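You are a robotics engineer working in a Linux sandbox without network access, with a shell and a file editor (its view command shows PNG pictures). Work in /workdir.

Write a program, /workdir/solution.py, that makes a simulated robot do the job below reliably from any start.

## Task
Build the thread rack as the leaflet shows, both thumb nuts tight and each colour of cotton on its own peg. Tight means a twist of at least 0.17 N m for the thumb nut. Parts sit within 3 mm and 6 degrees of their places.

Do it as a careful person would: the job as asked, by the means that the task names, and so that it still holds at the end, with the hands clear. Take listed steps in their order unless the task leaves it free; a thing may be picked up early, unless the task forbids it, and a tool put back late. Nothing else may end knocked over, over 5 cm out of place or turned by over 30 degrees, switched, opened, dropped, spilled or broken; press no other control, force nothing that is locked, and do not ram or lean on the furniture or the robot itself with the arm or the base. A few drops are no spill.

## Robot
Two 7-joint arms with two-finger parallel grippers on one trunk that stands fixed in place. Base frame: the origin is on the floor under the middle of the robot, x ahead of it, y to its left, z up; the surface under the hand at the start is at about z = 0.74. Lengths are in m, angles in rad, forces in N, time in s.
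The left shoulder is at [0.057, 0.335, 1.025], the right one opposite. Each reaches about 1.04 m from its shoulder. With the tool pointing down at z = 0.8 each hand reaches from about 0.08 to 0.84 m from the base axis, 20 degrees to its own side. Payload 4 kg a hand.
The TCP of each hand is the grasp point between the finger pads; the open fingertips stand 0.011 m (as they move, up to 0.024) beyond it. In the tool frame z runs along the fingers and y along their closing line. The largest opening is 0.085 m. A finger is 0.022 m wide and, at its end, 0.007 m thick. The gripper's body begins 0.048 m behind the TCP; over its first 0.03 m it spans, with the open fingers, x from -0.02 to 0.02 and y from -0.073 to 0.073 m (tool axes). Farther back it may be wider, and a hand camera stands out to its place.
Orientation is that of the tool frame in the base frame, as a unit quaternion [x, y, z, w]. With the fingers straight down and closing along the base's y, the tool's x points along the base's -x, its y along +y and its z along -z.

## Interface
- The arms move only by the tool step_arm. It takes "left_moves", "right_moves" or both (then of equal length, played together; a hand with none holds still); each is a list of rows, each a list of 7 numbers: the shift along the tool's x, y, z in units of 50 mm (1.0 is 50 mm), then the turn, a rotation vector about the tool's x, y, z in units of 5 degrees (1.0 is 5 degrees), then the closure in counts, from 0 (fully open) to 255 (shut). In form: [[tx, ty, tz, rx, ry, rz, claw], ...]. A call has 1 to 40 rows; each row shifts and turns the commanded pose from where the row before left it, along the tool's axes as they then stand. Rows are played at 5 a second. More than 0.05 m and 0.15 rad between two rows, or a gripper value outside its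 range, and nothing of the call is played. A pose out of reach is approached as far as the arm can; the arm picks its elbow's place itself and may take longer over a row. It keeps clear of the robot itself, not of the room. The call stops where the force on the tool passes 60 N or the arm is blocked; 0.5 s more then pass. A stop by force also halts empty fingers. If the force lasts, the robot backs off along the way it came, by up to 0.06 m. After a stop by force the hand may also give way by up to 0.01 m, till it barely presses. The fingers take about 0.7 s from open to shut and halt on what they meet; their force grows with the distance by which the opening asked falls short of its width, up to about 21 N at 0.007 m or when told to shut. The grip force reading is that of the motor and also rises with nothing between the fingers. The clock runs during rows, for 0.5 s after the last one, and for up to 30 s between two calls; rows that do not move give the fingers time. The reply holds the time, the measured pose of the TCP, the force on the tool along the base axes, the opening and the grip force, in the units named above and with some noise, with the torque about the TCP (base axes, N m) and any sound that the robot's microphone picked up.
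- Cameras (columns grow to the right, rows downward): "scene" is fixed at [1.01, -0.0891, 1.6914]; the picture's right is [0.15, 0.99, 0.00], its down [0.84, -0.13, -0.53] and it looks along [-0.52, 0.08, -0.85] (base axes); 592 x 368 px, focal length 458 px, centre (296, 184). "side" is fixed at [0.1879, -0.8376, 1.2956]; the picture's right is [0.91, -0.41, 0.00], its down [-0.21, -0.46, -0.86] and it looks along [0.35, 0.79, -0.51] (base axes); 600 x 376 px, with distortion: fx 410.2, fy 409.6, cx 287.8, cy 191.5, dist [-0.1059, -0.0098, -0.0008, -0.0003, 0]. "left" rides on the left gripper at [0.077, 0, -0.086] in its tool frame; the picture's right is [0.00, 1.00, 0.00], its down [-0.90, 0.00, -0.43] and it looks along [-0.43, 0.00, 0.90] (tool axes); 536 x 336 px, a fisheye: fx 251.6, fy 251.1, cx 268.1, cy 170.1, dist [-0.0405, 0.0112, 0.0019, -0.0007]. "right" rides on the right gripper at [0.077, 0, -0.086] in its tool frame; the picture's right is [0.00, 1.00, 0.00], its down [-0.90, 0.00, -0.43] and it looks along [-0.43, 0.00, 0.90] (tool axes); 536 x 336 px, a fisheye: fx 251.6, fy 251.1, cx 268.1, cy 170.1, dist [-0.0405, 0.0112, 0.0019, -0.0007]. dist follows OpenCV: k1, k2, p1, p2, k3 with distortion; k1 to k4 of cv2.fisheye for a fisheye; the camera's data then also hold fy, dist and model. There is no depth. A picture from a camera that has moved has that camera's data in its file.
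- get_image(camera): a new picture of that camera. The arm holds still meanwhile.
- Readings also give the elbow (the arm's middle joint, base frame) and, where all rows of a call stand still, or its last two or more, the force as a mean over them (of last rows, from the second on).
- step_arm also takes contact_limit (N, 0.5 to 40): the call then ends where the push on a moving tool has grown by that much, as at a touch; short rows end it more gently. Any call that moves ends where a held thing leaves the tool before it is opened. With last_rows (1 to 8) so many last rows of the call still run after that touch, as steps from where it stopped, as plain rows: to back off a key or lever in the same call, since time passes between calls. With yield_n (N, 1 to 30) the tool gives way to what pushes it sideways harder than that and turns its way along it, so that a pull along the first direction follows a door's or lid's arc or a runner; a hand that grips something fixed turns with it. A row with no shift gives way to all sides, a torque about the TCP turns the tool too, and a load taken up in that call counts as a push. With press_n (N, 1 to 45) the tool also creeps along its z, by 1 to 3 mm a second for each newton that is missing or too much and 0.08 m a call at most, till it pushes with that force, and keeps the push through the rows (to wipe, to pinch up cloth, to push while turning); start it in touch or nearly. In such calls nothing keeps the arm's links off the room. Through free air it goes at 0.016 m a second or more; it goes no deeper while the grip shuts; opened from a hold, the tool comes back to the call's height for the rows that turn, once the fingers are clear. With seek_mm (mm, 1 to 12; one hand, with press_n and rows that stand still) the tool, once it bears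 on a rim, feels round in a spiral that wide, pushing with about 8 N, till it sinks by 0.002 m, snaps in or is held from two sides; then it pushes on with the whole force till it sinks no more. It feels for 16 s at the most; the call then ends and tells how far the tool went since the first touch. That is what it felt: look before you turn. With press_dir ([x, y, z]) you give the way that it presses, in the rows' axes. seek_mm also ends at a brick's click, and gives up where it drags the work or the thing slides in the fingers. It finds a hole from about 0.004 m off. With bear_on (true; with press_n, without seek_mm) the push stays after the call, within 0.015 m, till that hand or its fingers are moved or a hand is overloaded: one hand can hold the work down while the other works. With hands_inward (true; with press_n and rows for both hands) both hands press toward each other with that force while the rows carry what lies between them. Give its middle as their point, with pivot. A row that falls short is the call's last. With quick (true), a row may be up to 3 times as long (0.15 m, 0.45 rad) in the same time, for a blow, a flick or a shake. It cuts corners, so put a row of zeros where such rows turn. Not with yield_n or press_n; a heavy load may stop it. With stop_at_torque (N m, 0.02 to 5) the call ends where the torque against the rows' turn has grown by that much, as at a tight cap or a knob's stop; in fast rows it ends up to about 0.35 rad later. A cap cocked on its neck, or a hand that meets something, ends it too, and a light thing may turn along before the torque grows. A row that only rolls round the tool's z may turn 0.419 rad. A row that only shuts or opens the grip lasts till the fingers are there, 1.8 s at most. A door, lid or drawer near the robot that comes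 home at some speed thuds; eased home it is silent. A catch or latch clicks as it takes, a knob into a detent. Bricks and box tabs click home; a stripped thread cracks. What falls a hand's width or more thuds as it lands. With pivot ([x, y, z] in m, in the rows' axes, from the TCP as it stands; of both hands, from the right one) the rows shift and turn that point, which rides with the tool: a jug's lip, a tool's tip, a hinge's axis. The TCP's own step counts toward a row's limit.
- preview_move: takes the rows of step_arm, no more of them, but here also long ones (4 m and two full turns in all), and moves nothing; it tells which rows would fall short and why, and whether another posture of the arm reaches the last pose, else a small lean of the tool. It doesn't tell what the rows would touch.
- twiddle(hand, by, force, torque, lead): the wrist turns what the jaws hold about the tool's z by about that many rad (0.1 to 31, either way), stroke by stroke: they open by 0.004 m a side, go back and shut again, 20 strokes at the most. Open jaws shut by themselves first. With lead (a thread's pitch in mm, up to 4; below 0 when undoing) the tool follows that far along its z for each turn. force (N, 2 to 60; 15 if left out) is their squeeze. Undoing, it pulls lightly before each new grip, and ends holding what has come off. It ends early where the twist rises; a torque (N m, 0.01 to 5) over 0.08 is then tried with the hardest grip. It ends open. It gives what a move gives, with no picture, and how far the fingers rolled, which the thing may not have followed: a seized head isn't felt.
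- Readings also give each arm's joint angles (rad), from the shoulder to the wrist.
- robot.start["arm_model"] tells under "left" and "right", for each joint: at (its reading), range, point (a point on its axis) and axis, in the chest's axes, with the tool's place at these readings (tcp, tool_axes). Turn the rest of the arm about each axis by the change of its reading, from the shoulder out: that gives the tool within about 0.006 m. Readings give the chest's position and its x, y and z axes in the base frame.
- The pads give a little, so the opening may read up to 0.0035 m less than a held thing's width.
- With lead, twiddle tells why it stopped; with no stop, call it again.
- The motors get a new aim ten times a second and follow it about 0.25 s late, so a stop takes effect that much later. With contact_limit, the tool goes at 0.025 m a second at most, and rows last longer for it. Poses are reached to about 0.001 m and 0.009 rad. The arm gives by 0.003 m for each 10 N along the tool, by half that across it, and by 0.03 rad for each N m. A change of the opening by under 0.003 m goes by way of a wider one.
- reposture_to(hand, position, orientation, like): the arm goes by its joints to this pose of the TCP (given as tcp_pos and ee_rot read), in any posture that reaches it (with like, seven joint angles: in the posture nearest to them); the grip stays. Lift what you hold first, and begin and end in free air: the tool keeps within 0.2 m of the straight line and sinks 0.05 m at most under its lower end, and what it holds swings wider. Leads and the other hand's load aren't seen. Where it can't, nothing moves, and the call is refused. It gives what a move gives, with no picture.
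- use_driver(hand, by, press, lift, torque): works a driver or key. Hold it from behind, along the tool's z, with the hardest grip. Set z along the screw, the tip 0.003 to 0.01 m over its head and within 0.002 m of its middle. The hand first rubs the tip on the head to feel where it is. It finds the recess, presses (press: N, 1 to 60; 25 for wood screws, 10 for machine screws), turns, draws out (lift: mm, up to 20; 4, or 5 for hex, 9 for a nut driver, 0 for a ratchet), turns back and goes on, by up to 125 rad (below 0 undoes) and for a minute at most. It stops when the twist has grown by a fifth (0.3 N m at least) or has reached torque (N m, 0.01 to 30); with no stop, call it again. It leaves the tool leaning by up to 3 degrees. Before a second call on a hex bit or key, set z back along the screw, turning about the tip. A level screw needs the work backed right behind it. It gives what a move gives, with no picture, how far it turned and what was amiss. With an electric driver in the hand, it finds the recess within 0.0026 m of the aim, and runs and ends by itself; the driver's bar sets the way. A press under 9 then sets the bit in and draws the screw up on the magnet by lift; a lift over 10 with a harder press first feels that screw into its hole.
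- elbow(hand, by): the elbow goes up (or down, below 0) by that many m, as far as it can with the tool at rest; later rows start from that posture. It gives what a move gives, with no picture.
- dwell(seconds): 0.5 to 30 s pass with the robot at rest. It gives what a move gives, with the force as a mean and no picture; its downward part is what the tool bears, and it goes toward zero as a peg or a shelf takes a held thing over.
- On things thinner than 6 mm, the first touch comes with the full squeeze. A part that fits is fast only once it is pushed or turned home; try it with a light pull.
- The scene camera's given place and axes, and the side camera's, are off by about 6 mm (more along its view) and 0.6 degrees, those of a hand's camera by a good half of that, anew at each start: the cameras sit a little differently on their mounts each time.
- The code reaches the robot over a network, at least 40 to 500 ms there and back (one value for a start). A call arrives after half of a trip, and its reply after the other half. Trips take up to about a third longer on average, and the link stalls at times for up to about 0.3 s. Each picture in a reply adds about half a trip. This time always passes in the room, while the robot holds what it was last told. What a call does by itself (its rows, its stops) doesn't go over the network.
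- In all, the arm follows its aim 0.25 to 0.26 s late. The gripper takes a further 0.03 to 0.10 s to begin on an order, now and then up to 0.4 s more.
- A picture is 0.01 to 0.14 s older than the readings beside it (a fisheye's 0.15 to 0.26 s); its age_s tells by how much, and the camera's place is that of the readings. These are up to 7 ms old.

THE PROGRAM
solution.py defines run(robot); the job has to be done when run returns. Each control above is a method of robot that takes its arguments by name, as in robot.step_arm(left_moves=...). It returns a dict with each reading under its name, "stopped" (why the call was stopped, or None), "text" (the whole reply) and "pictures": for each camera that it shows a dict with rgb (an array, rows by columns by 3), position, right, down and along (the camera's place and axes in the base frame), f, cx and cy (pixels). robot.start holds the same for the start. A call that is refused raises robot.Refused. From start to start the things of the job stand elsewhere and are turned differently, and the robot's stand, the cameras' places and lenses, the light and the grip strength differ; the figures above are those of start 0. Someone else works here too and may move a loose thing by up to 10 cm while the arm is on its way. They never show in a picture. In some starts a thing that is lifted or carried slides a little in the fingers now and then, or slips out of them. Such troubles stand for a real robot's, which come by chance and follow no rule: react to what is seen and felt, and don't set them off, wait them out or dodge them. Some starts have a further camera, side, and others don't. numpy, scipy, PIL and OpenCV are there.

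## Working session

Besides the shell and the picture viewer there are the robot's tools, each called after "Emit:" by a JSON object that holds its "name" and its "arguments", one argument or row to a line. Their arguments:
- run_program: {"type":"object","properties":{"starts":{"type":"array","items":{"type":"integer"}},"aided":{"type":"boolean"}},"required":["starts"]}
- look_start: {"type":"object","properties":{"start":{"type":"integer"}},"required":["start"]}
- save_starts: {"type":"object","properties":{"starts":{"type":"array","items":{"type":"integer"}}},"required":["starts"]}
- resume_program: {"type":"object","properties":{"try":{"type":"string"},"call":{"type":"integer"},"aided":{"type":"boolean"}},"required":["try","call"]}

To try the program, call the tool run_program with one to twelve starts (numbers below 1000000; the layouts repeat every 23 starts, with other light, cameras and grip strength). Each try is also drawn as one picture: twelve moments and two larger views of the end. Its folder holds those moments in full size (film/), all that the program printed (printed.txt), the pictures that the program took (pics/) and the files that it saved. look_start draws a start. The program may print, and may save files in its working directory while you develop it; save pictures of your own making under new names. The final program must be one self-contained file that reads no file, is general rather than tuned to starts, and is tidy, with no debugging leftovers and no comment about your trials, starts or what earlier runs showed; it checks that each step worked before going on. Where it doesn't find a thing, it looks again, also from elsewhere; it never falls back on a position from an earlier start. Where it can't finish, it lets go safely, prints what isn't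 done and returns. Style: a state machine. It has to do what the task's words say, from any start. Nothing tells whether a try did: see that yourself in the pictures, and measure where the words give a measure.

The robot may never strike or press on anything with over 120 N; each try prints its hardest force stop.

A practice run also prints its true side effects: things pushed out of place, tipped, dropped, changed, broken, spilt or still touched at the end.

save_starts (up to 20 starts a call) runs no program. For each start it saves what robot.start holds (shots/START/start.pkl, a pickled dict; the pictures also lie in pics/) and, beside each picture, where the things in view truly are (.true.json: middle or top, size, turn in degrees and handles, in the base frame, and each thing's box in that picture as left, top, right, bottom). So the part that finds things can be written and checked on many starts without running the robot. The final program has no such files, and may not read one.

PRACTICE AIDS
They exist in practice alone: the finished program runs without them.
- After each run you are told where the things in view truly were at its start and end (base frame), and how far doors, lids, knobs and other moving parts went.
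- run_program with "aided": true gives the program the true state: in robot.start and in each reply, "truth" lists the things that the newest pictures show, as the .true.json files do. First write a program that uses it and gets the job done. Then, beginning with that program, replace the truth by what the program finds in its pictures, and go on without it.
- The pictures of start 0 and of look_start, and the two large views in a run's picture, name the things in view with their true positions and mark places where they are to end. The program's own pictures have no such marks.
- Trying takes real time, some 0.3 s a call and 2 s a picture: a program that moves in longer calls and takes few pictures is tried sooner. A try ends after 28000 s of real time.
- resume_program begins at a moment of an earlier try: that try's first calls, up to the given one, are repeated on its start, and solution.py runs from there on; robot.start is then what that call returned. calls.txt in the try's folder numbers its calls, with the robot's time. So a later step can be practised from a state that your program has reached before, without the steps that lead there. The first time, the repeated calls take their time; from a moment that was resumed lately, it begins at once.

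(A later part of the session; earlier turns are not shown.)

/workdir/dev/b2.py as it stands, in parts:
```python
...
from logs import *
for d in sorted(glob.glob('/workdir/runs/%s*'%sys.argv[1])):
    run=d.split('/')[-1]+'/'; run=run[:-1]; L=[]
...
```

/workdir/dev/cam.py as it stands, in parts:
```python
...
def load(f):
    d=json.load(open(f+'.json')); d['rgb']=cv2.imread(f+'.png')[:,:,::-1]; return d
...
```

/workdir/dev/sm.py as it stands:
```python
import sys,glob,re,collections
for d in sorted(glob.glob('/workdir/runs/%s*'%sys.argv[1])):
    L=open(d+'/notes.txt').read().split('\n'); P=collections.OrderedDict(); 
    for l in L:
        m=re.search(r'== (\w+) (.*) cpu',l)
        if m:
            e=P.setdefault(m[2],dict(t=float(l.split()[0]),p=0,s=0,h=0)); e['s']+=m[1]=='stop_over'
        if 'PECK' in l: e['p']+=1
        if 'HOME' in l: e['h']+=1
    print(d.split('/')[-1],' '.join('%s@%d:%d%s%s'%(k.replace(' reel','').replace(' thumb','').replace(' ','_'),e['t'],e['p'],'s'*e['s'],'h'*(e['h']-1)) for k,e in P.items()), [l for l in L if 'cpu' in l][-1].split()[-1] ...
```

```bash
cd /workdir
python3 dev/sm.py 019 | cut -c1-420; tail -qn1 runs/019_*/notes.txt | cut -c1-100; du -sh runs; df -h . | tail -1
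```

```text
019_start23 base@0:0 left_side@190:2 right_side@241:2 bottom_rail@275:2 middle_rail@323:2 top_rail@355:2 white@388:1 grey@419:1 brown@483:1 black@516:1 green@549:1 teal@583:1 blue@614:1 purple@644:1 red@673:1 orange@705:5 yellow@800:1 pink@832:1 tie_bar@865:2 left_nut@924:1 right_nut@1074:0 176cpu
019_start24 base@0:0 left_side@219:2s right_side@310:3s bottom_rail@399:2 middle_rail@460:2 top_rail@494:2 white@527:1 grey@580:1 brown@609:1 black@639:1 green@670:1 teal@703:1 blue@736:1 purple@776:1 red@808:2 orange@843:1 yellow@874:1 pink@909:1 tie_bar@943:2 left_nut@997:1 right_nut@1158:3 114cpu
019_start29 base@0:0 left_side@213:5 right_side@293:2 bottom_rail@337:2 middle_rail@407:2 top_rail@449:2 white@490:1 grey@527:1 brown@565:1 black@604:1 green@639:1 teal@680:1 blue@716:1 purple@758:1 red@796:1 orange@833:1 yellow@870:1 pink@906:2 tie_bar@949:2 left_nut@1016:1 right_nut@1183:1 82cpu
019_start31 base@0:0 left_side@218:2 right_side@281:2 bottom_rail@330:2 middle_rail@392:2 top_rail@472:2 white@557:1 grey@595:1 brown@632:3 black@678:6 green@739:1 teal@775:2 blue@816:3 purple@862:1 red@899:1 orange@946:2 yellow@1006:2 pink@1061:2 tie_bar@1120:2h left_nut@1192:1 right_nut@1545:2 113cpu
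019_start32 base@0:0 left_side@223:2 right_side@276:2s bottom_rail@363:2 middle_rail@422:2 top_rail@458:2 white@493:1 grey@524:1 brown@565:1 black@595:1 green@635:1 teal@665:1 blue@697:1 purple@731:1 red@773:1 orange@820:1 yellow@852:1 pink@890:2 tie_bar@929:2 left_nut@982:1 right_nut@1129:15 143cpu
019_start35 base@0:0 left_side@173:3 right_side@235:2 bottom_rail@274:2 middle_rail@327:2 top_rail@359:2 white@392:1 grey@421:1 brown@451:2 black@491:1 green@525:1 teal@554:2 blue@589:4 purple@634:1 red@668:1 orange@700:1 yellow@731:1 pink@762:1 tie_bar@794:2 left_nut@875:3 right_nut@1022:1 80cpu
019_start39 base@0:0 left_side@207:2s right_side@556:0 332cpu
019_start40 base@0:0 left_side@173:2 right_side@242:2 bottom_rail@284:2 middle_rail@339:2 top_rail@373:2 white@408:1 grey@440:3 brown@483:2 black@519:1 green@550:1 teal@591:1 blue@620:1 purple@698:1 red@735:2 orange@772:1 yellow@813:1 pink@868:1 tie_bar@919:2 left_nut@979:1 right_nut@1127:1 112cpu
019_start41 base@0:0 left_side@179:2 right_side@238:2 bottom_rail@281:2 middle_rail@336:2 top_rail@369:2 white@403:1 grey@437:2 brown@474:1 black@505:1 green@538:1 teal@568:1 blue@604:2hhhhhhhhhhh purple@704:1 red@742:1 orange@772:1 yellow@805:2 pink@844:1 tie_bar@879:2 left_nut@936:1 right_nut@1076:1 88cpu
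019_start42 base@0:0 left_side@207:2 right_side@249:2 bottom_rail@289:2 middle_rail@341:2 top_rail@373:2 white@422:1 grey@455:1 brown@499:2 black@545:1 green@579:4 teal@623:2 blue@659:1 purple@692:1 red@723:1 orange@767:1 yellow@828:1 pink@870:1 tie_bar@904:2 left_nut@960:1 right_nut@1108:2 110cpu
019_start44 base@0:0 left_side@177:2 right_side@237:2 bottom_rail@279:2 middle_rail@336:2 top_rail@369:2 white@405:1 grey@438:1 brown@470:1 black@501:1 green@537:1 teal@568:1 blue@602:2 purple@642:1 red@676:1 orange@710:1 yellow@753:1 pink@794:1 tie_bar@829:2 left_nut@887:2 right_nut@1033:2 81cpu
019_start45 base@0:0 left_side@223:4 right_side@289:2s bottom_rail@359:2 middle_rail@409:2 top_rail@440:2 white@473:1 grey@504:1 brown@541:1 black@574:1 green@605:1 teal@636:2 blue@673:1 purple@716:5 red@769:2 orange@802:1 yellow@828:1 pink@855:1 tie_bar@887:2 left_nut@945:1 right_nut@1098:2 114cpu
1756.8 c1163 p468 real 3499.05 began 01:44:21
1507.6 c782 p249 real 3551.98 began 01:46:54
1835.4 c797 p232 real 4184.16 began 01:45:39
2089.4 c894 p263 real 5451.75 began 01:44:18
1835.0 c955 p285 real 4525.72 began 01:44:18
1186.8 c682 p230 real 2921.89 began 01:44:18
1355.9 c784 p368 real 2355.71 began 01:45:40
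1644.6 c887 p265 real 3677.03 began 01:46:51
1244.9 c685 p234 real 2926.72 began 01:45:42
1591.1 c812 p249 real 3962.00 began 01:45:42
1223.6 c653 p220 real 2824.79 began 01:46:54
1679.2 c843 p239 real 4774.73 began 01:46:53
7.1G	runs
/dev/vda        252G  9.3G   72G  12% /
```

```bash
cd /workdir && awk '/== plan left thumb nut/{f=1} f' runs/019_start29/notes.txt | grep -v "hold \|locate\|== " | cut -c1-190 | head -100
```

```text
1016.6 c534 p198 plan left thumb nut right 3.96 pitch 0.00 grip [ 3.5  0.  30.2] from [416.4   2.3 748.7] stop None
1025.5 c537 p199 confirm thumb nut 0.55 0.55 42 [ 0.2  0.5  0.  -0.  -0.  -0. ]
1029.1 c538 p199 down None [ 0.2  2.6  0.3  0.  -0.   0.1] [ 0.3  0.1 -0.6]
1030.8 c539 p199   homed [-0.2 -1.6  0.8 -0.2 -0.   0.1] [-0.2  0.4  0. ]
1032.1 c540 p199 shut 24.20 [-0.  -0.1  0.3]
1040.8 c545 p201   refit left side 0.55 69 [-0.1 -0.1 -0.   0.   0.   0. ] off [-1.2  0.8 -0.1 -0.9  0.8 -0.2]
1043.8 c547 p202   refit left side 0.62 126 [-0.1  0.  -0.   0.   0.   0. ] off [-1.3  0.9 -0.1 -1.1  0.9 -0.2]
1050.1 c550 p203   refit left side 0.63 114 [-0.  0. -0.  0. -0. -0.] off [-1.3  0.9 -0.1 -1.1  0.9 -0.2]
1050.1 c550 p203 PECK left thumb nut 0 [0. 0.] -> [0.1 0.  5.7] free [1.4 2.  3.4]
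1053.1 c551 p203 THREAD True 5.72 [0.7 1.3 0.4]
1056.7 c554 p204   refit left side 0.53 51 [ 0.1 -0.   0.   0.   0.   0. ] off [-1.1  0.9 -0.1 -1.   0.9 -0.2]
1056.7 c554 p204   refit left thumb nut 0.46 42 [-0.8 -0.   0.   0.1 -0.6 -0. ] off [-0.8 -0.   5.7]
1056.7 c554 p204   astray 0.47 [-1.1  0.1  6.3]
1056.7 c554 p204 stroke right 5.11 [285.  30.] pitch 0.00 [ 0.   0.  30.2]
1063.4 c557 p205   refit left side 0.55 85 [-0.1 -0.2 -0.   0.   0.   0. ] off [-1.2  0.6 -0.2 -1.1  0.6 -0.1]
1067.1 c558 p205 down None [ 0.1 -0.8  0.1  0.3 -0.  -0.1] [-0.4 -0.5  0. ]
1072.2 c559 p205 turned 0.15 None 24.00 [ 1.1 -0.3  1.7] [ 1.  1. -2.] 255.11 None
1082.1 c561 p205 turned 0.15 None 23.90 [-0.6 -0.9  0. ] [3. 0. 3.] 255.22 None
1092.3 c563 p205 turned 0.15 None 24.20 [0.7 0.8 2.8] [-4. -2.  2.] 255.36 None
1102.4 c565 p205 turned 0.15 None 24.60 [-0.2 -0.4  0.7] [-3.  4. -2.] 255.11 None
1112.4 c567 p205 turned 0.15 None 24.20 [-0.1 -1.3  0.1] [4. 1. 4.] 255.22 None
1123.3 c569 p205 turned 0.15 None 23.80 [0.6 1.2 0.5] [-2. -4. -3.] 255.11 None
1133.9 c571 p205 turned 0.15 None 24.10 [ 0.5 -0.5 -0.5] [ 0. -7.  2.] 255.11 None
1144.2 c573 p205 turned 0.15 None 24.10 [-0.3  0.7  0.7] [ 4.  4. -2.] 255.11 None
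1154.1 c575 p205 turned 0.15 None 24.70 [-0.1 -0.8 -0.1] [ 1.  3. -1.] 254.89 None
1163.1 c577 p205 turned 0.27 stopped in row 9 (right hand): the torque grew by the amount asked; the commanded pose is  24.50 [ 1.5 -0.1 -0.9] [ 0. -1. -7.] 27.11 None
1166.8 c579 p205 turned 0.27 stopped in row 3 (right hand): the torque grew by the amount asked; the commanded pose is  24.20 [-0.2 -0.1  1.1] [ 1.  1. -4.] 1.62 None
1172.6 c583 p205 PROOF [21.  9. 13. 11.] 7.15 24.2
1178.3 c587 p205 PROOF [21. 13. 10.  5.] 13.07 24.9
1183.1 c589 p205 plan right thumb nut right 3.52 pitch 3.41 grip [-0.   0.  30.2] from [631.4 -68.2 746.5] stop None
1188.7 c592 p206 confirm thumb nut 0.35 0.36 42 [-0.6 -0.6 -0.  -0.   0.  -0. ]
1192.0 c593 p206 down None [ 1.5 -0.9  0.  -0.3  0.2  0.1] [ 0.2 -0.3  0.3]
1193.5 c594 p206   homed [ 1.1  1.2 -0.8 -0.  -0.2  0.2] [ 0.   0.6 -0.2]
1194.9 c595 p206 shut 24.40 [ 0.1 -0.  -0.3]
1202.9 c600 p208   refit right side 0.52 39 [ 0.1  0.2 -0.  -0.  -0.1  0. ] off [-1.1  0.1  0.  -0.4  0.1 -0.1]
1205.9 c602 p209   refit right side 0.55 54 [ 0.1  0.1 -0.   0.  -0.   0. ] off [-0.9  0.2 -0.  -0.4  0.2 -0.1]
1212.0 c605 p210   refit right side 0.54 32 [-0.   0.2 -0.  -0.   0.  -0. ] off [-1.   0.4 -0.  -0.4  0.4 -0.1]
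1212.0 c605 p210 PECK right thumb nut 0 [0. 0.] -> [-0.1  0.   4.9] free [-0.7  0.4 -0.7]
1214.9 c606 p210 THREAD True 4.03 [ 0.7 -0.2 -0.1]
1218.5 c609 p211   refit right side 0.46 22 [ 0.1  0.  -0.   0.   0.1  0. ] off [-0.9  0.4 -0.  -0.4  0.4 -0.1]
1218.5 c609 p211   refit right thumb nut 0.48 42 [-0.1 -0.2  0.9 -0.3  0.3  0. ] off [-0.1 -0.2  4.9]
1218.5 c609 p211   astray 0.52 [ 0.4 -0.4  3.7]
1218.5 c609 p211 stroke right 5.12 [285.  30.] pitch 0.00 [ 0.   0.  30.2]
1225.1 c612 p212   refit right side 0.54 118 [-0.2 -0.2  0.   0.  -0.  -0. ] off [-1.1  0.2 -0.  -0.5  0.2 -0.1]
1229.0 c613 p212 down None [0.4 0.9 0.6 0.3 0.2 0.3] [-0.4 -0.3  0.7]
1233.8 c614 p212 turned 0.15 None 24.20 [-0.3 -1.4 -1. ] [2. 3. 2.] 254.83 None
1243.7 c616 p212 turned 0.15 None 24.10 [-0.3 -1.  -0.3] [ 2.  2. -5.] 255.19 None
1254.0 c618 p212 turned 0.15 None 24.30 [-0.1 -1.   0.3] [-3.  3. -1.] 255.08 None
1264.2 c620 p212 turned 0.15 None 24.00 [-0.8 -1.  -0.1] [3. 5. 0.] 254.83 None
1274.2 c622 p212 turned 0.15 None 24.00 [-0.2 -0.2  0.3] [-1.  1.  2.] 255.30 None
1284.1 c624 p212 turned 0.15 None 24.10 [-1.3  0.4  0.8] [ 1.  0. -1.] 255.08 None
1294.2 c626 p212 turned 0.15 None 23.90 [-0.5 -0.2  0. ] [-4.  5. -1.] 255.08 None
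1304.1 c628 p212 turned 0.15 None 24.00 [-1.  -1.2  0.2] [-2.  5. -1.] 255.19 None
1314.2 c630 p212 turned 0.15 None 23.90 [-1.3 -0.2  1.2] [-1.  3. -1.] 255.19 None
1325.1 c632 p212 turned 0.27 stopped in row 14 (right hand): the torque grew by the amount asked; the commanded pose is 24.60 [0.4 1.  0.5] [ 0.  0. -7.] 48.89 None
1330.2 c634 p212 turned 0.27 stopped in row 8 (right hand): the torque grew by the amount asked; the commanded pose is  24.10 [-0.9  0.6  1. ] [-3. -4. -3.] 18.91 None
1336.0 c638 p212 PROOF [24.  8.  7.  9.] 24.34 24.6
1341.8 c642 p212 PROOF [18.  8.  8.  7.] 29.89 24.6
1369.4 c658 p218   refit left side 0.50 539 [-0.  -0.4 -0.   0.  -0.2 -0.2] off [-1.6  0.2 -0.2 -0.8  0.2 -0.1]
1369.4 c658 p218   astray 0.63 [-1.8  0.  -0.3 -0.4 -0.  -0.8]
1369.4 c658 p218   refit right side 0.49 271 [-0.6 -0.3 -0.   0.   0.4 -0. ] off [-1.8 -0.1 -0.1 -1.1 -0.1 -0. ]
1369.4 c658 p218   astray 0.57 [-1.6 -0.6  0.5 -0.8 -0.6 -1.5]
1369.4 c658 p218   refit bottom rail 0.69 2347 [-0.9  0.1 -0.1  0.2 -0.   0.1] off [ 0.4 -1.1 -0.4  0.4 -0.6  0.7]
1369.4 c658 p218   astray 0.72 [ 0.4 -1.   0.3  0.4 -1.   0.5]
1369.4 c658 p218   refit middle rail 0.71 2177 [ 0.7  0.2  0.2  0.  -0.1  0.3] off [-0.6 -0.5 -0.6 -0.6 -0.5  2.3]
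1369.4 c658 p218   astray 0.74 [ 0.1 -0.6  0.8  0.1 -0.4  0.3]
1369.4 c658 p218   refit top rail 0.68 2121 [ 0.5 -0.   0.4  0.  -0.1  0.3] off [-0.6 -0.7  0.  -0.6 -0.3  1.4]
1369.4 c658 p218   astray 0.74 [ 0.1 -0.8  0.6  0.1 -0.5  0.6]
1369.4 c658 p218   refit white reel 0.62 425 [ 0.8 -0.2  0.3  0.1 -0.9 -0. ] off [ 1.3 -0.9  0.1]
1369.4 c658 p218   astray 0.61 [ 1.6 -0.9  0.3]
1369.4 c658 p218   refit grey reel 0.66 473 [-0.2  0.3 -0.   0.4  0.5 -0. ] off [-0.  -0.6  0.1]
1369.4 c658 p218   astray 0.66 [-0.1 -0.5  0.1]
1369.4 c658 p218   refit brown reel 0.71 414 [-0.1  0.6 -0.   0.6 -0.2  0. ] off [-0.  -0.1 -0.1]
1369.4 c658 p218   astray 0.71 [ 0.  -0.1 -0.1]
1369.4 c658 p218   refit black reel 0.68 332 [-0.4  0.4  0.1  0.7  0.   0. ] off [ 0.  -0.3 -0.1]
1369.4 c658 p218   astray 0.68 [ 0.  -0.3 -0.1]
1369.4 c658 p218   refit green reel 0.69 498 [ 0.1 -0.2  0.1 -0.2  0.2  0. ] off [0.6 0.3 0.6]
1369.4 c658 p218   astray 0.69 [0.6 0.2 0.7]
1369.4 c658 p218   refit teal reel 0.70 514 [-0.1 -0.3 -0.1 -0.6  0.1 -0. ] off [0.5 0.  0.1]
1369.4 c658 p218   astray 0.70 [ 0.5 -0.   0.2]
1369.4 c658 p218   refit blue reel 0.74 410 [ 0.4 -0.3 -0.  -0.5 -0.6 -0. ] off [ 0.8 -0.3 -0.2]
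1369.4 c658 p218   astray 0.74 [ 0.8 -0.3 -0.2]
1369.4 c658 p218   refit purple reel 0.75 333 [-0.2 -0.4 -0.  -0.5 -0.5 -0. ] off [ 0.7  0.2 -0.8]
1369.4 c658 p218   astray 0.75 [ 0.7  0.1 -0.8]
1369.4 c658 p218   refit red reel 0.69 537 [ 0.1 -0.1  0.   0.1  0.1 -0. ] off [0.  0.5 0.4]
1369.4 c658 p218   astray 0.69 [0.  0.5 0.4]
1369.4 c658 p218   refit orange reel 0.72 508 [ 0.1 -0.2  0.1 -0.5  0.1  0. ] off [ 0.3 -0.6  0.4]
1369.4 c658 p218   astray 0.72 [ 0.3 -0.6  0.4]
1369.4 c658 p218   refit yellow reel 0.68 441 [-0.4 -0.4  0.  -0.6  0.2 -0. ] off [-0.2 -0.9  0.2]
1369.4 c658 p218   astray 0.68 [-0.2 -0.9  0.3]
1369.4 c658 p218   refit pink reel 0.68 437 [ 0.  -0.4  0.  -0.8 -0.3 -0. ] off [ 0.6 -0.4  0.1]
1369.4 c658 p218   astray 0.68 [ 0.7 -0.5  0.1]
1369.4 c658 p218   refit tie bar 0.67 381 [-0.1 -0.6  0.3 -0.2  0.   0.3] off [-0.2  1.   0.5 -0.2  0.8  0.3]
1369.4 c658 p218   astray 0.67 [-0.2  1.   0.6 -0.2  0.8  0.4]
1369.4 c658 p218   refit left thumb nut 0.30 171 [ 0.2 -0.8  2.7  0.4 -1.8  0. ] off [-0.6 -0.8  8.5]
1369.4 c658 p218   astray 0.57 [-0.5  0.4 -0.1]
1369.4 c658 p218   refit right thumb nut 0.59 83 [ 0.2 -0.3 -3.7 -0.2 -0.4 -0. ] off [ 0.1 -0.5  1.3]
1369.4 c658 p218   astray 0.60 [ 0.2 -0.6  1.2]
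1369.4 c658 p218 TROUBLE the left thumb nut stands too high
1369.4 c658 p218 stroke right 5.14 [285.  30.] pitch 0.00 [ 0.   0.  30.2]
```

```bash
cd /workdir && for s in 23 24 31 32 35 40 41 42 44 45; do echo "--- $s"; awk '/TROUBLE.*stands too high/{exit} {print}' runs/019_start$s/notes.txt | grep " stroke \|turned\|PROOF\|THREAD\|TROUBLE.*nut" | sed 's/stopped in row \([0-9]*\) ([a-z]* hand): the torque[^0-9]*/TQ\1 /' | awk '{ if ($4=="turned" && $5=="0.15" && $6=="None") {n++; a+=$(NF-1); next} if (n) {printf "   (%d light %.1f turns)\n", n, a/360; n=0;a=0} print }' | cut -c1-7,17-130; done | head -150
```

```text
--- 23
 956.0  THREAD True 7.50 [-0.5 -1.   0.5]
 959.1  stroke left 5.07 [270.  15.] pitch 0.00 [ 0.   0.  30.2]
   (9 lturns)
1059.8  turned 0.27 TQ4 24.20 [-1.  -0.9  0. ] [-1.  4. -8.] 7.53 None
1062.9  turned 0.27 TQ4 24.00 [-0.9 -0.4 -0.6] [ -1.   5. -15.] 2.99 None
1067.5  PROOF [32. 13. 11. 12.] 8.10 41.0
1072.0  PROOF [39. 25. 15. 15.] 13.22 41.0
1091.7  TROUBLE the thumb nut could not be grasped
1202.3  TROUBLE the thumb nut could not be grasped
1285.6  TROUBLE no right thumb nut is in sight
1362.8  TROUBLE no right thumb nut is in sight
1437.9  TROUBLE no right thumb nut is in sight
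1514.2  TROUBLE no right thumb nut is in sight
1591.5 2 TROUBLE no right thumb nut is in sight
1669.5 0 TROUBLE no right thumb nut is in sight
1742.5 8 TROUBLE no right thumb nut is in sight
--- 24
1034.5  THREAD True 6.17 [ 1. -1.  0.]
1037.5  stroke left 5.13 [285.  15.] pitch 0.00 [ 0.   0.  30.2]
   (8 lturns)
1142.3  turned 0.27 TQ7 24.50 [-0.4 -0.7  0.5] [ 2.  0. -9.] 19.11 None
1146.6  turned 0.27 TQ8 24.30 [-0.6 -0.1  0. ] [ 3. -1.  0.] 20.08 None
1151.0  PROOF [21. 13. 11.  9.] 25.53 21.7
1155.5  PROOF [15.  8. 13.  8.] 30.83 21.8
1196.1  THREAD True 6.57 [-0.3 -0.2  0.2]
1199.1  stroke left 5.32 [300.  30.] pitch 0.00 [ 0.   0.  30.2]
   (8 lturns)
1294.1  turned 0.27 TQ6 24.20 [0.  0.2 0.3] [1. 0. 0.] 13.95 None
1297.9  turned 0.27 TQ6 24.40 [-1.  -0.3 -0.4] [ 1.  2. -4.] 13.54 None
1302.4  PROOF [16. 14.  8. 10.] 18.86 21.9
1306.9  PROOF [ 9. 11. 10.  7.] 24.38 22.0
--- 31
1225.0  THREAD True 6.16 [ 0.1 -0.6  0.6]
1241.2  stroke right 5.11 [315.  45.] pitch 0.00 [ 0.   0.  30.2]
   (8 lturns)
1340.9  turned 0.27 None 24.70 [ 1.   0.3 -0.4] [2. 0. 9.] 134.72 None
1346.2  turned 0.27 TQ4 24.60 [ 0.3 -0.8  1.1] [-1. -1. -9.] 4.10 None
1358.6  turned 0.27 None 25.00 [ 0.8 -1.5 -0.6] [-4. -7. 10.] 134.84 None
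1372.5  turned 0.27 None 24.70 [ 0.5 -0.4 -0.2] [ 3. -2. 18.] 134.38 None
1386.7  turned 0.27 None 24.80 [ 0.6 -0.1  0.1] [ 0. -3. 12.] 134.72 None
1401.4  turned 0.27 None 24.90 [-1.5  0.1 -0.7] [ 2. -3. 14.] 134.84 None
1413.2  turned 0.27 None 0.30 [ 1.  -0.6 10.8] [-5.  3.  4.] 134.95 None
1413.2  TROUBLE the thumb nut could not be turned: None
1418.1  stroke right 5.52 [270.  60.] pitch 0.00 [ 0.   0.  30.2]
   (11  turns)
1525.1  turned 0.25 TQ10 24.20 [-0.5  1.9  0.2] [0. 0. 1.] 26.80 None
1530.9  turned 0.25 TQ10 24.40 [-0.1 -0.7 -0.5] [ 4. -1.  6.] 26.03 None
1536.4  PROOF [20. 11. 10. 13.] 31.99 21.4
1541.9  PROOF [14.  8.  6. 10.] 37.93 22.2
1579.5  THREAD True 5.58 [ 0.6 -0.8  0. ]
1583.0  stroke right 5.07 [285.  30.] pitch 0.00 [ 0.   0.  30.2]
   (9 lturns)
1693.6  turned 0.27 None 24.20 [0.9 1.2 0.2] [ 4. -7.  8.] 134.66 None
1701.0  turned 0.27 TQ6 24.30 [ 0.  -0.1  0.1] [  1.  -2. -10.] 16.57 None
1705.7  turned 0.27 TQ7 24.50 [-0.7 -0.2  0.7] [2. 2. 2.] 18.60 None
1711.3  PROOF [18.  9.  5.  6.] 24.12 22.3
1717.5  PROOF [ 6. 10.  4.  7.] 29.75 21.8
--- 32
1010.4  THREAD True 5.65 [-0.1 -0.1  0.5]
1013.5  stroke left 5.17 [300.  30.] pitch 0.00 [ 0.   0.  30.2]
   (8 lturns)
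1113.1  turned 0.27 TQ7 24.10 [-0.6 -0.7 -0.2] [  4.   3. -14.] 21.55 None
1116.7  turned 0.27 TQ4 25.00 [-1.2  0.2  0.3] [  0.   3. -11.] 2.48 None
1121.5  PROOF [34. 18. 17. 12.] 7.89 38.7
1126.2  PROOF [49. 30. 22. 15.] 13.23 38.6
1208.4  TROUBLE the right thumb nut did not go into its place
1237.4  TROUBLE the thumb nut is not where it was
1293.7  THREAD False 6.18 [ 0.3 -0.5  6.1]
1293.7  TROUBLE the right thumb nut is not on its stud
1331.9  THREAD True 6.39 [-1.5  0.   1.1]
1335.0  stroke left 14.58 [210. 120.] pitch 30.00 [ 4.6  0.  26.9]
   (24  turns)
1515.9  turned 0.21 TQ6 23.90 [-0.6  0.8  0.4] [  4.  -2. -18.] 15.35 None
1519.2  turned 0.21 TQ3 25.00 [-1.3  1.1  1.9] [ -6.  -6. -12.] 1.19 None
1524.0  PROOF [14.  7.  4.  7.] 6.52 38.7
1528.7  PROOF [3. 4. 6. 5.] 11.84 39.2
--- 35
 911.8  THREAD True 5.75 [0.2 0.1 0.2]
 914.8  stroke right 5.11 [315.  45.] pitch 0.00 [ 0.   0.  30.2]
   (8 lturns)
1006.4  turned 0.27 TQ11 23.70 [-0.3  0.7 -1.4] [ 0.  0. -9.] 33.59 None
1009.7  turned 0.27 TQ4 24.20 [-0.6  0.7  0.1] [ -3.  -2. -16.] 4.06 None
1014.5  PROOF [29. 15. 12.  6.] 9.55 38.3
1019.0  PROOF [37. 23. 16. 15.] 14.93 37.9
1049.1  THREAD True 6.03 [-0.2  0.2  0.5]
1052.1  stroke right 5.12 [285.  30.] pitch 0.00 [ 0.   0.  30.2]
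   (8 lturns)
1145.1  turned 0.15 TQ9 24.10 [-0.7 -0.5 -1. ] [ 4.  3. -6.] 155.01 None
1150.4  turned 0.27 TQ4 24.30 [-0.1 -0.1 -0.4] [  0.  -1. -14.] 10.02 None
1153.7  turned 0.27 TQ4 24.70 [ 0.6  0.  -0.3] [ -1.  -6. -20.] 2.62 None
1158.2  PROOF [37. 18. 12. 13.] 7.42 37.9
1162.8  PROOF [41. 25. 20. 16.] 12.53 38.3
--- 40
1009.1  THREAD True 6.03 [-0.2  0.   0.8]
1023.2  stroke right 5.10 [315.  60.] pitch 0.00 [ 0.   0.  30.2]
   (8 lturns)
1106.7  turned 0.15 TQ10 24.70 [ 0.6  0.2 -0.4] [-2.  4. -6.] 155.86 None
1111.5  turned 0.27 TQ4 24.00 [ 0.2  0.3 -0.4] [  1.   4. -16.] 7.59 None
1114.8  turned 0.27 TQ5 24.10 [-0.9  0.2  0.3] [  2.  -3. -18.] 8.47 None
1119.4  PROOF [31. 20. 11.  9.] 13.28 34.9
1124.1  PROOF [40. 23. 14. 10.] 18.47 34.4
1153.6  THREAD True 6.14 [-0.8 -0.8  0.7]
1167.7  stroke right 5.12 [285.  30.] pitch 0.00 [ 0.   0.  30.2]
   (8 lturns)
1257.3  turned 0.15 TQ9 23.70 [-0.6  0.6  0.2] [-3. -1. -6.] 157.75 None
1263.3  turned 0.27 TQ7 23.90 [-0.2 -0.1  0.7] [ -1.   4. -13.] 18.21 None
1266.3  turned 0.27 TQ4 24.90 [ 0.6  1.4 -0.9] [  4.  -4. -15.] 3.36 None
1271.0  PROOF [ 7.  5.  8. -2.] 8.65 34.7
1275.7  PROOF [7. 8. 9. 5.] 14.16 34.9
--- 41
 966.4  THREAD True 6.74 [-0.1 -0.1  0.4]
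 969.5  stroke right 5.11 [315.  45.] pitch 0.00 [ 0.   0.  30.2]
   (8 lturns)
1059.7  turned 0.27 TQ10 24.50 [-0.5  0.1 -0.2] [ 4. -3. -7.] 30.98 None
1063.0  turned 0.27 TQ4 24.10 [0.5 0.6 1. ] [  2.  -3. -13.] 2.52 None
1068.0  PROOF [30. 17.  7.  6.] 7.85 26.9
1072.8  PROOF [26. 11. 10. 10.] 13.03 27.2
1104.1  THREAD True 5.88 [-0.8  0.5  0.4]
1107.3  stroke right 5.08 [285.  30.] pitch 0.00 [ 0.   0.  30.2]
   (9 lturns)
1207.3  turned 0.27 TQ4 24.80 [-0.4  0.9  0.5] [  0.  -1. -14.] 7.99 None
1210.2  turned 0.27 TQ3 24.20 [ 0.6  0.3 -0.1] [  0.   1. -17.] 1.24 None
1215.1  PROOF [35. 20. 10. 11.] 6.29 27.2
1220.0  PROOF [43. 21. 15. 10.] 11.89 26.1
--- 42
 997.2  THREAD True 5.43 [-1.5  0.6 -0.2]
1000.3  stroke right 5.07 [315.  45.] pitch 0.00 [ 0.   0.  30.2]
   (8 lturns)
1093.4  turned 0.27 TQ5 24.60 [-1.3  0.8 -0.6] [  0.   0. -13.] 12.01 None
1096.3  turned 0.27 TQ4 24.90 [-0.5 -0.1  0.2] [  0.   0. -19.] 2.42 None
1100.9  PROOF [35. 16. 11. 13.] 7.75 39.6
1105.5  PROOF [44. 23. 16. 15.] 13.13 38.9
1145.3  THREAD True 5.39 [-0.3  0.5 -0.1]
1148.4  stroke right 5.07 [285.  30.] pitch 0.00 [ 0.   0.  30.2]
   (9 lturns)
1250.8  turned 0.25 TQ4 24.30 [ 0.   0.  -0.7] [1. 1. 1.] 3.85 None
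1253.6  turned 0.25 TQ3 24.00 [ 0.6 -0.2  1.7] [ -2.   3. -21.] 1.33 None
1258.3  PROOF [38. 20. 13. 13.] 6.70 38.6
1262.9  PROOF [50. 27. 18. 19.] 12.06 39.1
--- 44
 921.8  THREAD True 5.91 [0.2 0.6 0.8]
 925.0  stroke right 5.07 [315.  45.] pitch 0.00 [ 0.   0.  30.2]
   (8 lturns)
1015.9  turned 0.27 TQ6 24.60 [-0.2 -0.3 -1.1] [ 0. -1.  3.] 17.02 None
1020.1  turned 0.27 TQ7 24.10 [-0.2  0.4  0.3] [ -1.  -3. -15.] 16.04 None
1025.0  PROOF [34. 18. 12.  8.] 21.19 30.7
1029.9  PROOF [20. 14. 11.  9.] 26.88 30.9
1064.5  THREAD True 5.71 [1.3 1.3 0.1]
1078.9  stroke right 5.08 [285.  30.] pitch 0.00 [ 0.   0.  30.2]
```

```bash
cd /workdir && cat > dev/tr.py <<'EOF'
# tr.py RUN [pattern] [before] [after] : notes round each trouble
import sys,re,glob
run=sys.argv[1]; pat=sys.argv[2] if len(sys.argv)>2 else 'TROUBLE'; b=int(sys.argv[3]) if len(sys.argv)>3 else 5; a=int(sys.argv[4]) if len(sys.argv)>4 else 0; mx=int(sys.argv[5]) if len(sys.argv)>5 else 3
for d in sorted(glob.glob('/workdir/runs/%s*'%run)):
    L=[l for l in open(d+'/notes.txt').read().split('\n')]; n=0
    for i,l in enumerate(L):
        if re.search(pat,l) and n<mx:
            n+=1; print('---',d.split('/')[-1])
            for x in L[max(i-b,0):i+a+1]: print(re.sub(r'\[ ','[',re.sub(r'  +',' ',x))[:200])
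EOF
python3 dev/tr.py 019 "met something|did not reach|no free way" 4 1 | head -70; cat > dev/snd.py <<'EOF'
import sys,pickle,glob,collections
for d in sorted(glob.glob('/workdir/runs/%s*'%sys.argv[1])):
    out=[]; i=0; g=0
    with open(d+'/log.pkl','rb') as f:
        while True:
            try: n,kw,r,dt=pickle.load(f)
            except EOFError: break
            for k in r:
                if 'sound' in k and r[k]: out.append((i,str(r[k])[:40]))
            g=max(g,r.get('left_grip_force',0),r.get('right_grip_force',0)); i+=1
    print(d.split('/')[-1],g,out[:12])
EOF
python3 dev/snd.py 019 | cut -c1-400; python3 dev/snd.py 017_start0
```

```text
--- 019_start23
 428.3 c264 p106 down None [-0.2 0.6 -0.1 -0.2 0. 0.2] [0.1 -0.2 0.4]
 429.5 c265 p106 shut 26.90 [-0.1 0.1 0.2]
 431.7 c267 p107 hold grey reel firm 0.30 58 [0.3 0.2 0.2 0. -0. 0. ] loose 0.30 58 [0.3 0.2 0.2 0. -0. 0. ]
 431.7 c267 p107 == place grey reel cpu 48
 435.5 c269 p107 TROUBLE the right hand met something on its way
 435.5 c269 p107 == search_near grey reel cpu 48
--- 019_start23
 715.4 c448 p171 down None [0.5 -0.8 -0.3 0.1 -0.3 0.2] [-0.3 -0.3 0.1]
 716.5 c449 p171 shut 26.50 [-0.1 0.2 0.3]
 718.7 c451 p172 hold orange reel firm 0.54 84 [-0.4 0.3 0. -0. -0. -0. ] loose 0.54 84 [-0.4 0.3 0. -0. -0. -0. ]
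 718.7 c451 p172 == place orange reel cpu 67
 723.5 c453 p172 TROUBLE the left hand met something on its way
 723.5 c453 p172 == search_near orange reel cpu 67
--- 019_start31
 400.9 c202 p83 down None [-0.3 0.5 1.4 -0.1 0.1 -0. ] [0.6 0.4 -0.3]
 402.2 c203 p83 shut 34.10 [-0. -0.1 0.3]
 404.7 c205 p84 hold rail firm 0.58 129 [-0.1 0.4 -0. 0.1 -0. -0. ] loose 0.62 127 [0.1 0.4 -0.6 0.2 -0.4 -0. ]
 404.7 c205 p84 == place middle rail cpu 43
 409.4 c207 p84 TROUBLE the right hand met something on its way
 409.4 c207 p84 == search_near middle rail cpu 43
--- 019_start31
 483.5 c250 p100 down None [-0.3 -0.4 -1.4 -0.2 0. 0.2] [0.1 -0.5 0.5]
 485.3 c251 p100 shut 34.00 [-0.2 0.1 0. ]
 487.8 c253 p101 hold rail firm 0.55 128 [0.2 0.4 -0. 0.2 -0.1 -0.3] loose 0.55 131 [-0.7 0.4 1.3 0.4 -1.1 -0.1]
 487.8 c253 p101 == place top rail cpu 46
 492.6 c255 p101 TROUBLE the right hand met something on its way
 492.6 c255 p101 == search_near top rail cpu 46
--- 019_start40
 173.7 c107 p50 == choose base cpu 27
 173.7 c107 p50 == plan left side cpu 27
 173.7 c107 p50 plan left side right 2.62 pitch 0.25 grip [0. 78. 157.7] from [469.1 -707. 836.6] stop None
 173.7 c107 p50 == pick left side cpu 29
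 205.4 c111 p50 TROUBLE the right hand met something on its way
 205.4 c111 p50 == choose left side cpu 29
--- 019_start40
 629.1 c376 p141 not there left [8.1 -39.7 53.9 -13.1 3. 13. ] [1.5 0.7 -0.4 1.9 1. 1.2 0.2]
 629.1 c376 p141 afresh left [1.5 0.7 -0.4 1.9 1. 1.2 0.2]
 646.5 c379 p141 not there left [42.1 19.1 37.2 -2.6 1.1 10.1] [1.1 0.9 -0.9 2.1 1.2 1.5 0.1]
 648.9 c381 p141 not there left [42.3 19.1 37.3 -2.7 1.2 10. ] [1.3 0.8 -0.6 2.1 1.1 1.3 0.2]
 648.9 c381 p141 TROUBLE the left hand did not reach its goal
 648.9 c381 p141 == choose blue reel cpu 51
--- 019_start42
1108.6 c623 p221 == choose left thumb nut cpu 90
1108.6 c623 p221 == plan right thumb nut cpu 90
1108.6 c623 p221 plan right thumb nut right 3.65 pitch 0.00 grip [0. 0. 27.2] from [609.9 -427.8 748.7] stop None
1108.6 c623 p221 == pick right thumb nut cpu 91
1108.6 c623 p221 TROUBLE there is no free way for the right hand
1108.6 c623 p221 == choose right thumb nut cpu 91
019_start23 41.7 []
019_start24 22.8 []
019_start29 25.7 []
019_start31 22.6 []
019_start32 39.7 []
019_start35 38.7 []
019_start39 38.4 []
019_start40 35.9 []
019_start41 27.4 []
019_start42 39.7 []
019_start44 31.5 []
019_start45 41.8 []
017_start0 21.6 []
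```

```bash
cd /workdir && cat > dev/cl.py <<'EOF'
# cl.py RUN a b : calls a..b of a log, briefly
import sys,pickle,glob,numpy as np
def calls(run,a,b):
    with open(glob.glob('/workdir/runs/%s/log.pkl'%run)[0],'rb') as f:
        for i in range(b+1):
            try: x=pickle.load(f)
            except EOFError: return
            if i>=a: yield i,x
if __name__=='__main__':
  for i,(n,kw,r,dt) in calls(sys.argv[1],int(sys.argv[2]),int(sys.argv[3])):
    if n=='get_image': print(i,'pic',kw['camera']); continue
    h=kw.get('hand') or ('left' if 'left_moves' in kw else 'right'); rows=kw.get(h+'_moves',[])
    if 'refused' in r: print(i,n,r); continue
    print(i,n,h,len(rows),{k:v for k,v in kw.items() if 'moves' not in k and k not in('hand','like','position','orientation')},'t',r['time_s'],np.round(r[h+'_tcp_pos'],4).tolist(),'F',r[h+'_force'],'o',r[h+'_opening'],'q',np.round(r[h+'_joint angles'],2).tolist(),(r['stopped'] or '')[:110], '|'+' / '.join(l for l in r['text'].split('\n') if not l.startswith(('left_','right_','chest','time','left joints','right joints')))[:250] if '-t' in sys.argv else '')
EOF
python3 dev/cl.py 019_start23 268 270 -t; python3 dev/cl.py 019_start31 206 207 -t;  python3 dev/cl.py 019_start40 108 111 -t; python3 dev/cl.py 019_start40 373 383 -t; cat > dev/snd.py <<'EOF'
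import sys,pickle,glob,re
for d in sorted(glob.glob('/workdir/runs/%s*'%sys.argv[1])):
    out=[]; i=0; g=0
    with open(d+'/log.pkl','rb') as f:
        while True:
            try: n,kw,r,dt=pickle.load(f)
            except EOFError: break
            m=re.search(r'[^\n]*(sound|thud|click|crack|heard|microph)[^\n]*',r.get('text',''))
            if m: out.append((i,m[0][:60]))
            i+=1
    print(d.split('/')[-1],out[:12])
EOF
python3 dev/snd.py 019 | cut -c1-400
```

```text
268 step_arm right 13 {} t 434.1 [0.5213, 0.2012, 0.901] F [0.1, -1.4, 1.4] o 0.0 q [0.69, 0.8, -0.35, 1.28, 0.46, 0.68, -0.39] stopped in row 8 (right hand): the held thing left the tool; the commanded pose is now the measured one |stopped in row 8 (right hand): the held thing left the tool; the commanded pose is now the measured one
269 step_arm right 4 {} t 435.5 [0.5211, 0.2034, 0.9304] F [-0.3, -0.5, 0.1] o 0.0 q [0.68, 0.78, -0.38, 1.24, 0.43, 0.75, -0.36]  |
270 step_arm right 4 {} t 436.9 [0.5168, 0.2028, 0.921] F [0.6, -0.1, -0.1] o 0.0 q [0.78, 0.86, -0.28, 1.01, 0.38, 1.03, -0.56]  |
206 step_arm right 13 {} t 407.5 [0.4365, -0.6368, 0.9875] F [0.9, 2.3, 2.9] o 0.0003 q [-0.13, 0.59, 0.95, 1.47, -0.49, 1.34, -0.45] stopped in row 7 (right hand): the held thing left the tool; the commanded pose is now the measured one |stopped in row 7 (right hand): the held thing left the tool; the commanded pose is now the measured one
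207 step_arm right 4 {} t 409.4 [0.4347, -0.6387, 1.0153] F [-0.2, -0.3, 0.4] o 0.0003 q [-0.13, 0.56, 0.96, 1.41, -0.46, 1.41, -0.48]  |
108 step_arm left 26 {} t 199.3 [0.1397, 0.6791, 1.1486] F [-1.0, -0.3, 0.3] o 0.0852 q [-1.69, 0.13, -0.4, 1.4, 0.05, 1.62, -0.06]  |
109 step_arm right 9 {} t 201.9 [0.378, -0.7806, 0.9812] F [-0.2, -0.2, -0.2] o 0.0239 q [-0.77, 0.63, 0.35, 1.2, -0.22, 1.34, -0.65]  |
110 step_arm right 7 {} t 204.0 [0.448, -0.7847, 0.9496] F [0.5, -2.9, 8.8] o 0.0244 q [-0.7, 0.76, 0.36, 1.07, -0.26, 1.34, -0.83]  |
111 step_arm right 4 {} t 205.4 [0.4482, -0.7849, 0.9795] F [-0.3, 0.7, 0.0] o 0.0239 q [-0.7, 0.74, 0.37, 1.0, -0.25, 1.42, -0.84]  |
373 pic left
374 step_arm left 20 {} t 626.5 [0.1841, -0.061, 0.8635] F [-0.1, -0.5, -0.1] o 0.0308 q [1.29, 0.77, -0.71, 1.94, 1.16, 1.36, 0.11]  |left hand out of reach, approached as far as the arm can: row 18 (row 18: the arm would meet the robot's body; short by 0.007 m and 0.035 rad)
375 elbow left 0 {'by': 0.2} t 628.2 [0.1841, -0.0609, 0.8635] F [0.3, -0.4, -0.2] o 0.0308 q [1.51, 0.67, -0.36, 1.95, 1.02, 1.15, 0.22]  |left hand out of reach, approached as far as the arm can: row 1
376 step_arm left 5 {} t 629.1 [0.1842, -0.061, 0.8635] F [-0.1, 0.2, -0.5] o 0.0308 q [1.51, 0.67, -0.36, 1.95, 1.02, 1.15, 0.22]  |left hand out of reach, approached as far as the arm can: row 1 (row 1: the arm would meet the robot's body; short by 0.015 m and 0.122 rad)
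377 step_arm left 11 {} t 632.0 [0.1838, -0.0617, 1.1499] F [0.0, 0.4, 0.0] o 0.0308 q [1.35, 0.29, -0.56, 1.47, 0.81, 1.72, 0.87]  |
378 reposture_to left 0 {} t 639.6 [0.1393, 0.6815, 1.1501] F [1.1, -0.2, 0.7] o 0.0308 q [-1.26, 0.11, 0.11, 1.41, -0.01, 1.63, 0.01]  |
379 step_arm left 32 {} t 646.5 [0.2182, -0.0022, 0.8468] F [-0.4, -0.4, -0.5] o 0.0308 q [1.11, 0.88, -0.89, 2.05, 1.22, 1.51, 0.13]  |left hand out of reach, approached as far as the arm can: row 31 (row 31: the arm would meet the robot's body; short by 0.012 m and 0.052 rad)
380 elbow left 0 {'by': 0.2} t 648.0 [0.2184, -0.0021, 0.8468] F [-1.1, -0.8, 0.0] o 0.0308 q [1.28, 0.76, -0.6, 2.06, 1.13, 1.29, 0.23]  |left hand out of reach, approached as far as the arm can: row 1
381 step_arm left 4 {} t 648.9 [0.2184, -0.0022, 0.8469] F [0.1, 0.0, 0.3] o 0.0308 q [1.28, 0.76, -0.61, 2.06, 1.13, 1.29, 0.23]  |left hand out of reach, approached as far as the arm can: row 1 (row 1: the arm would meet the robot's body; short by 0.025 m and 0.105 rad)
382 step_arm left 32 {} t 658.2 [0.1329, 0.68, 1.1501] F [0.4, 0.2, -0.7] o 0.0308 q [-0.84, 0.1, 0.62, 1.43, -0.06, 1.62, 0.09]  |
383 step_arm left 2 {} t 659.3 [0.1389, 0.6823, 1.1511] F [-0.4, -0.5, 0.2] o 0.0308 q [-0.83, 0.11, 0.61, 1.42, -0.06, 1.63, 0.08]  |
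019_start23 [(452, 'heard: thud')]
019_start24 []
019_start29 []
019_start31 []
019_start32 []
019_start35 []
019_start39 [(121, 'heard: thud, thud'), (271, 'heard: thud, thud, thud')]
019_start40 []
019_start41 []
019_start42 []
019_start44 []
019_start45 []
```

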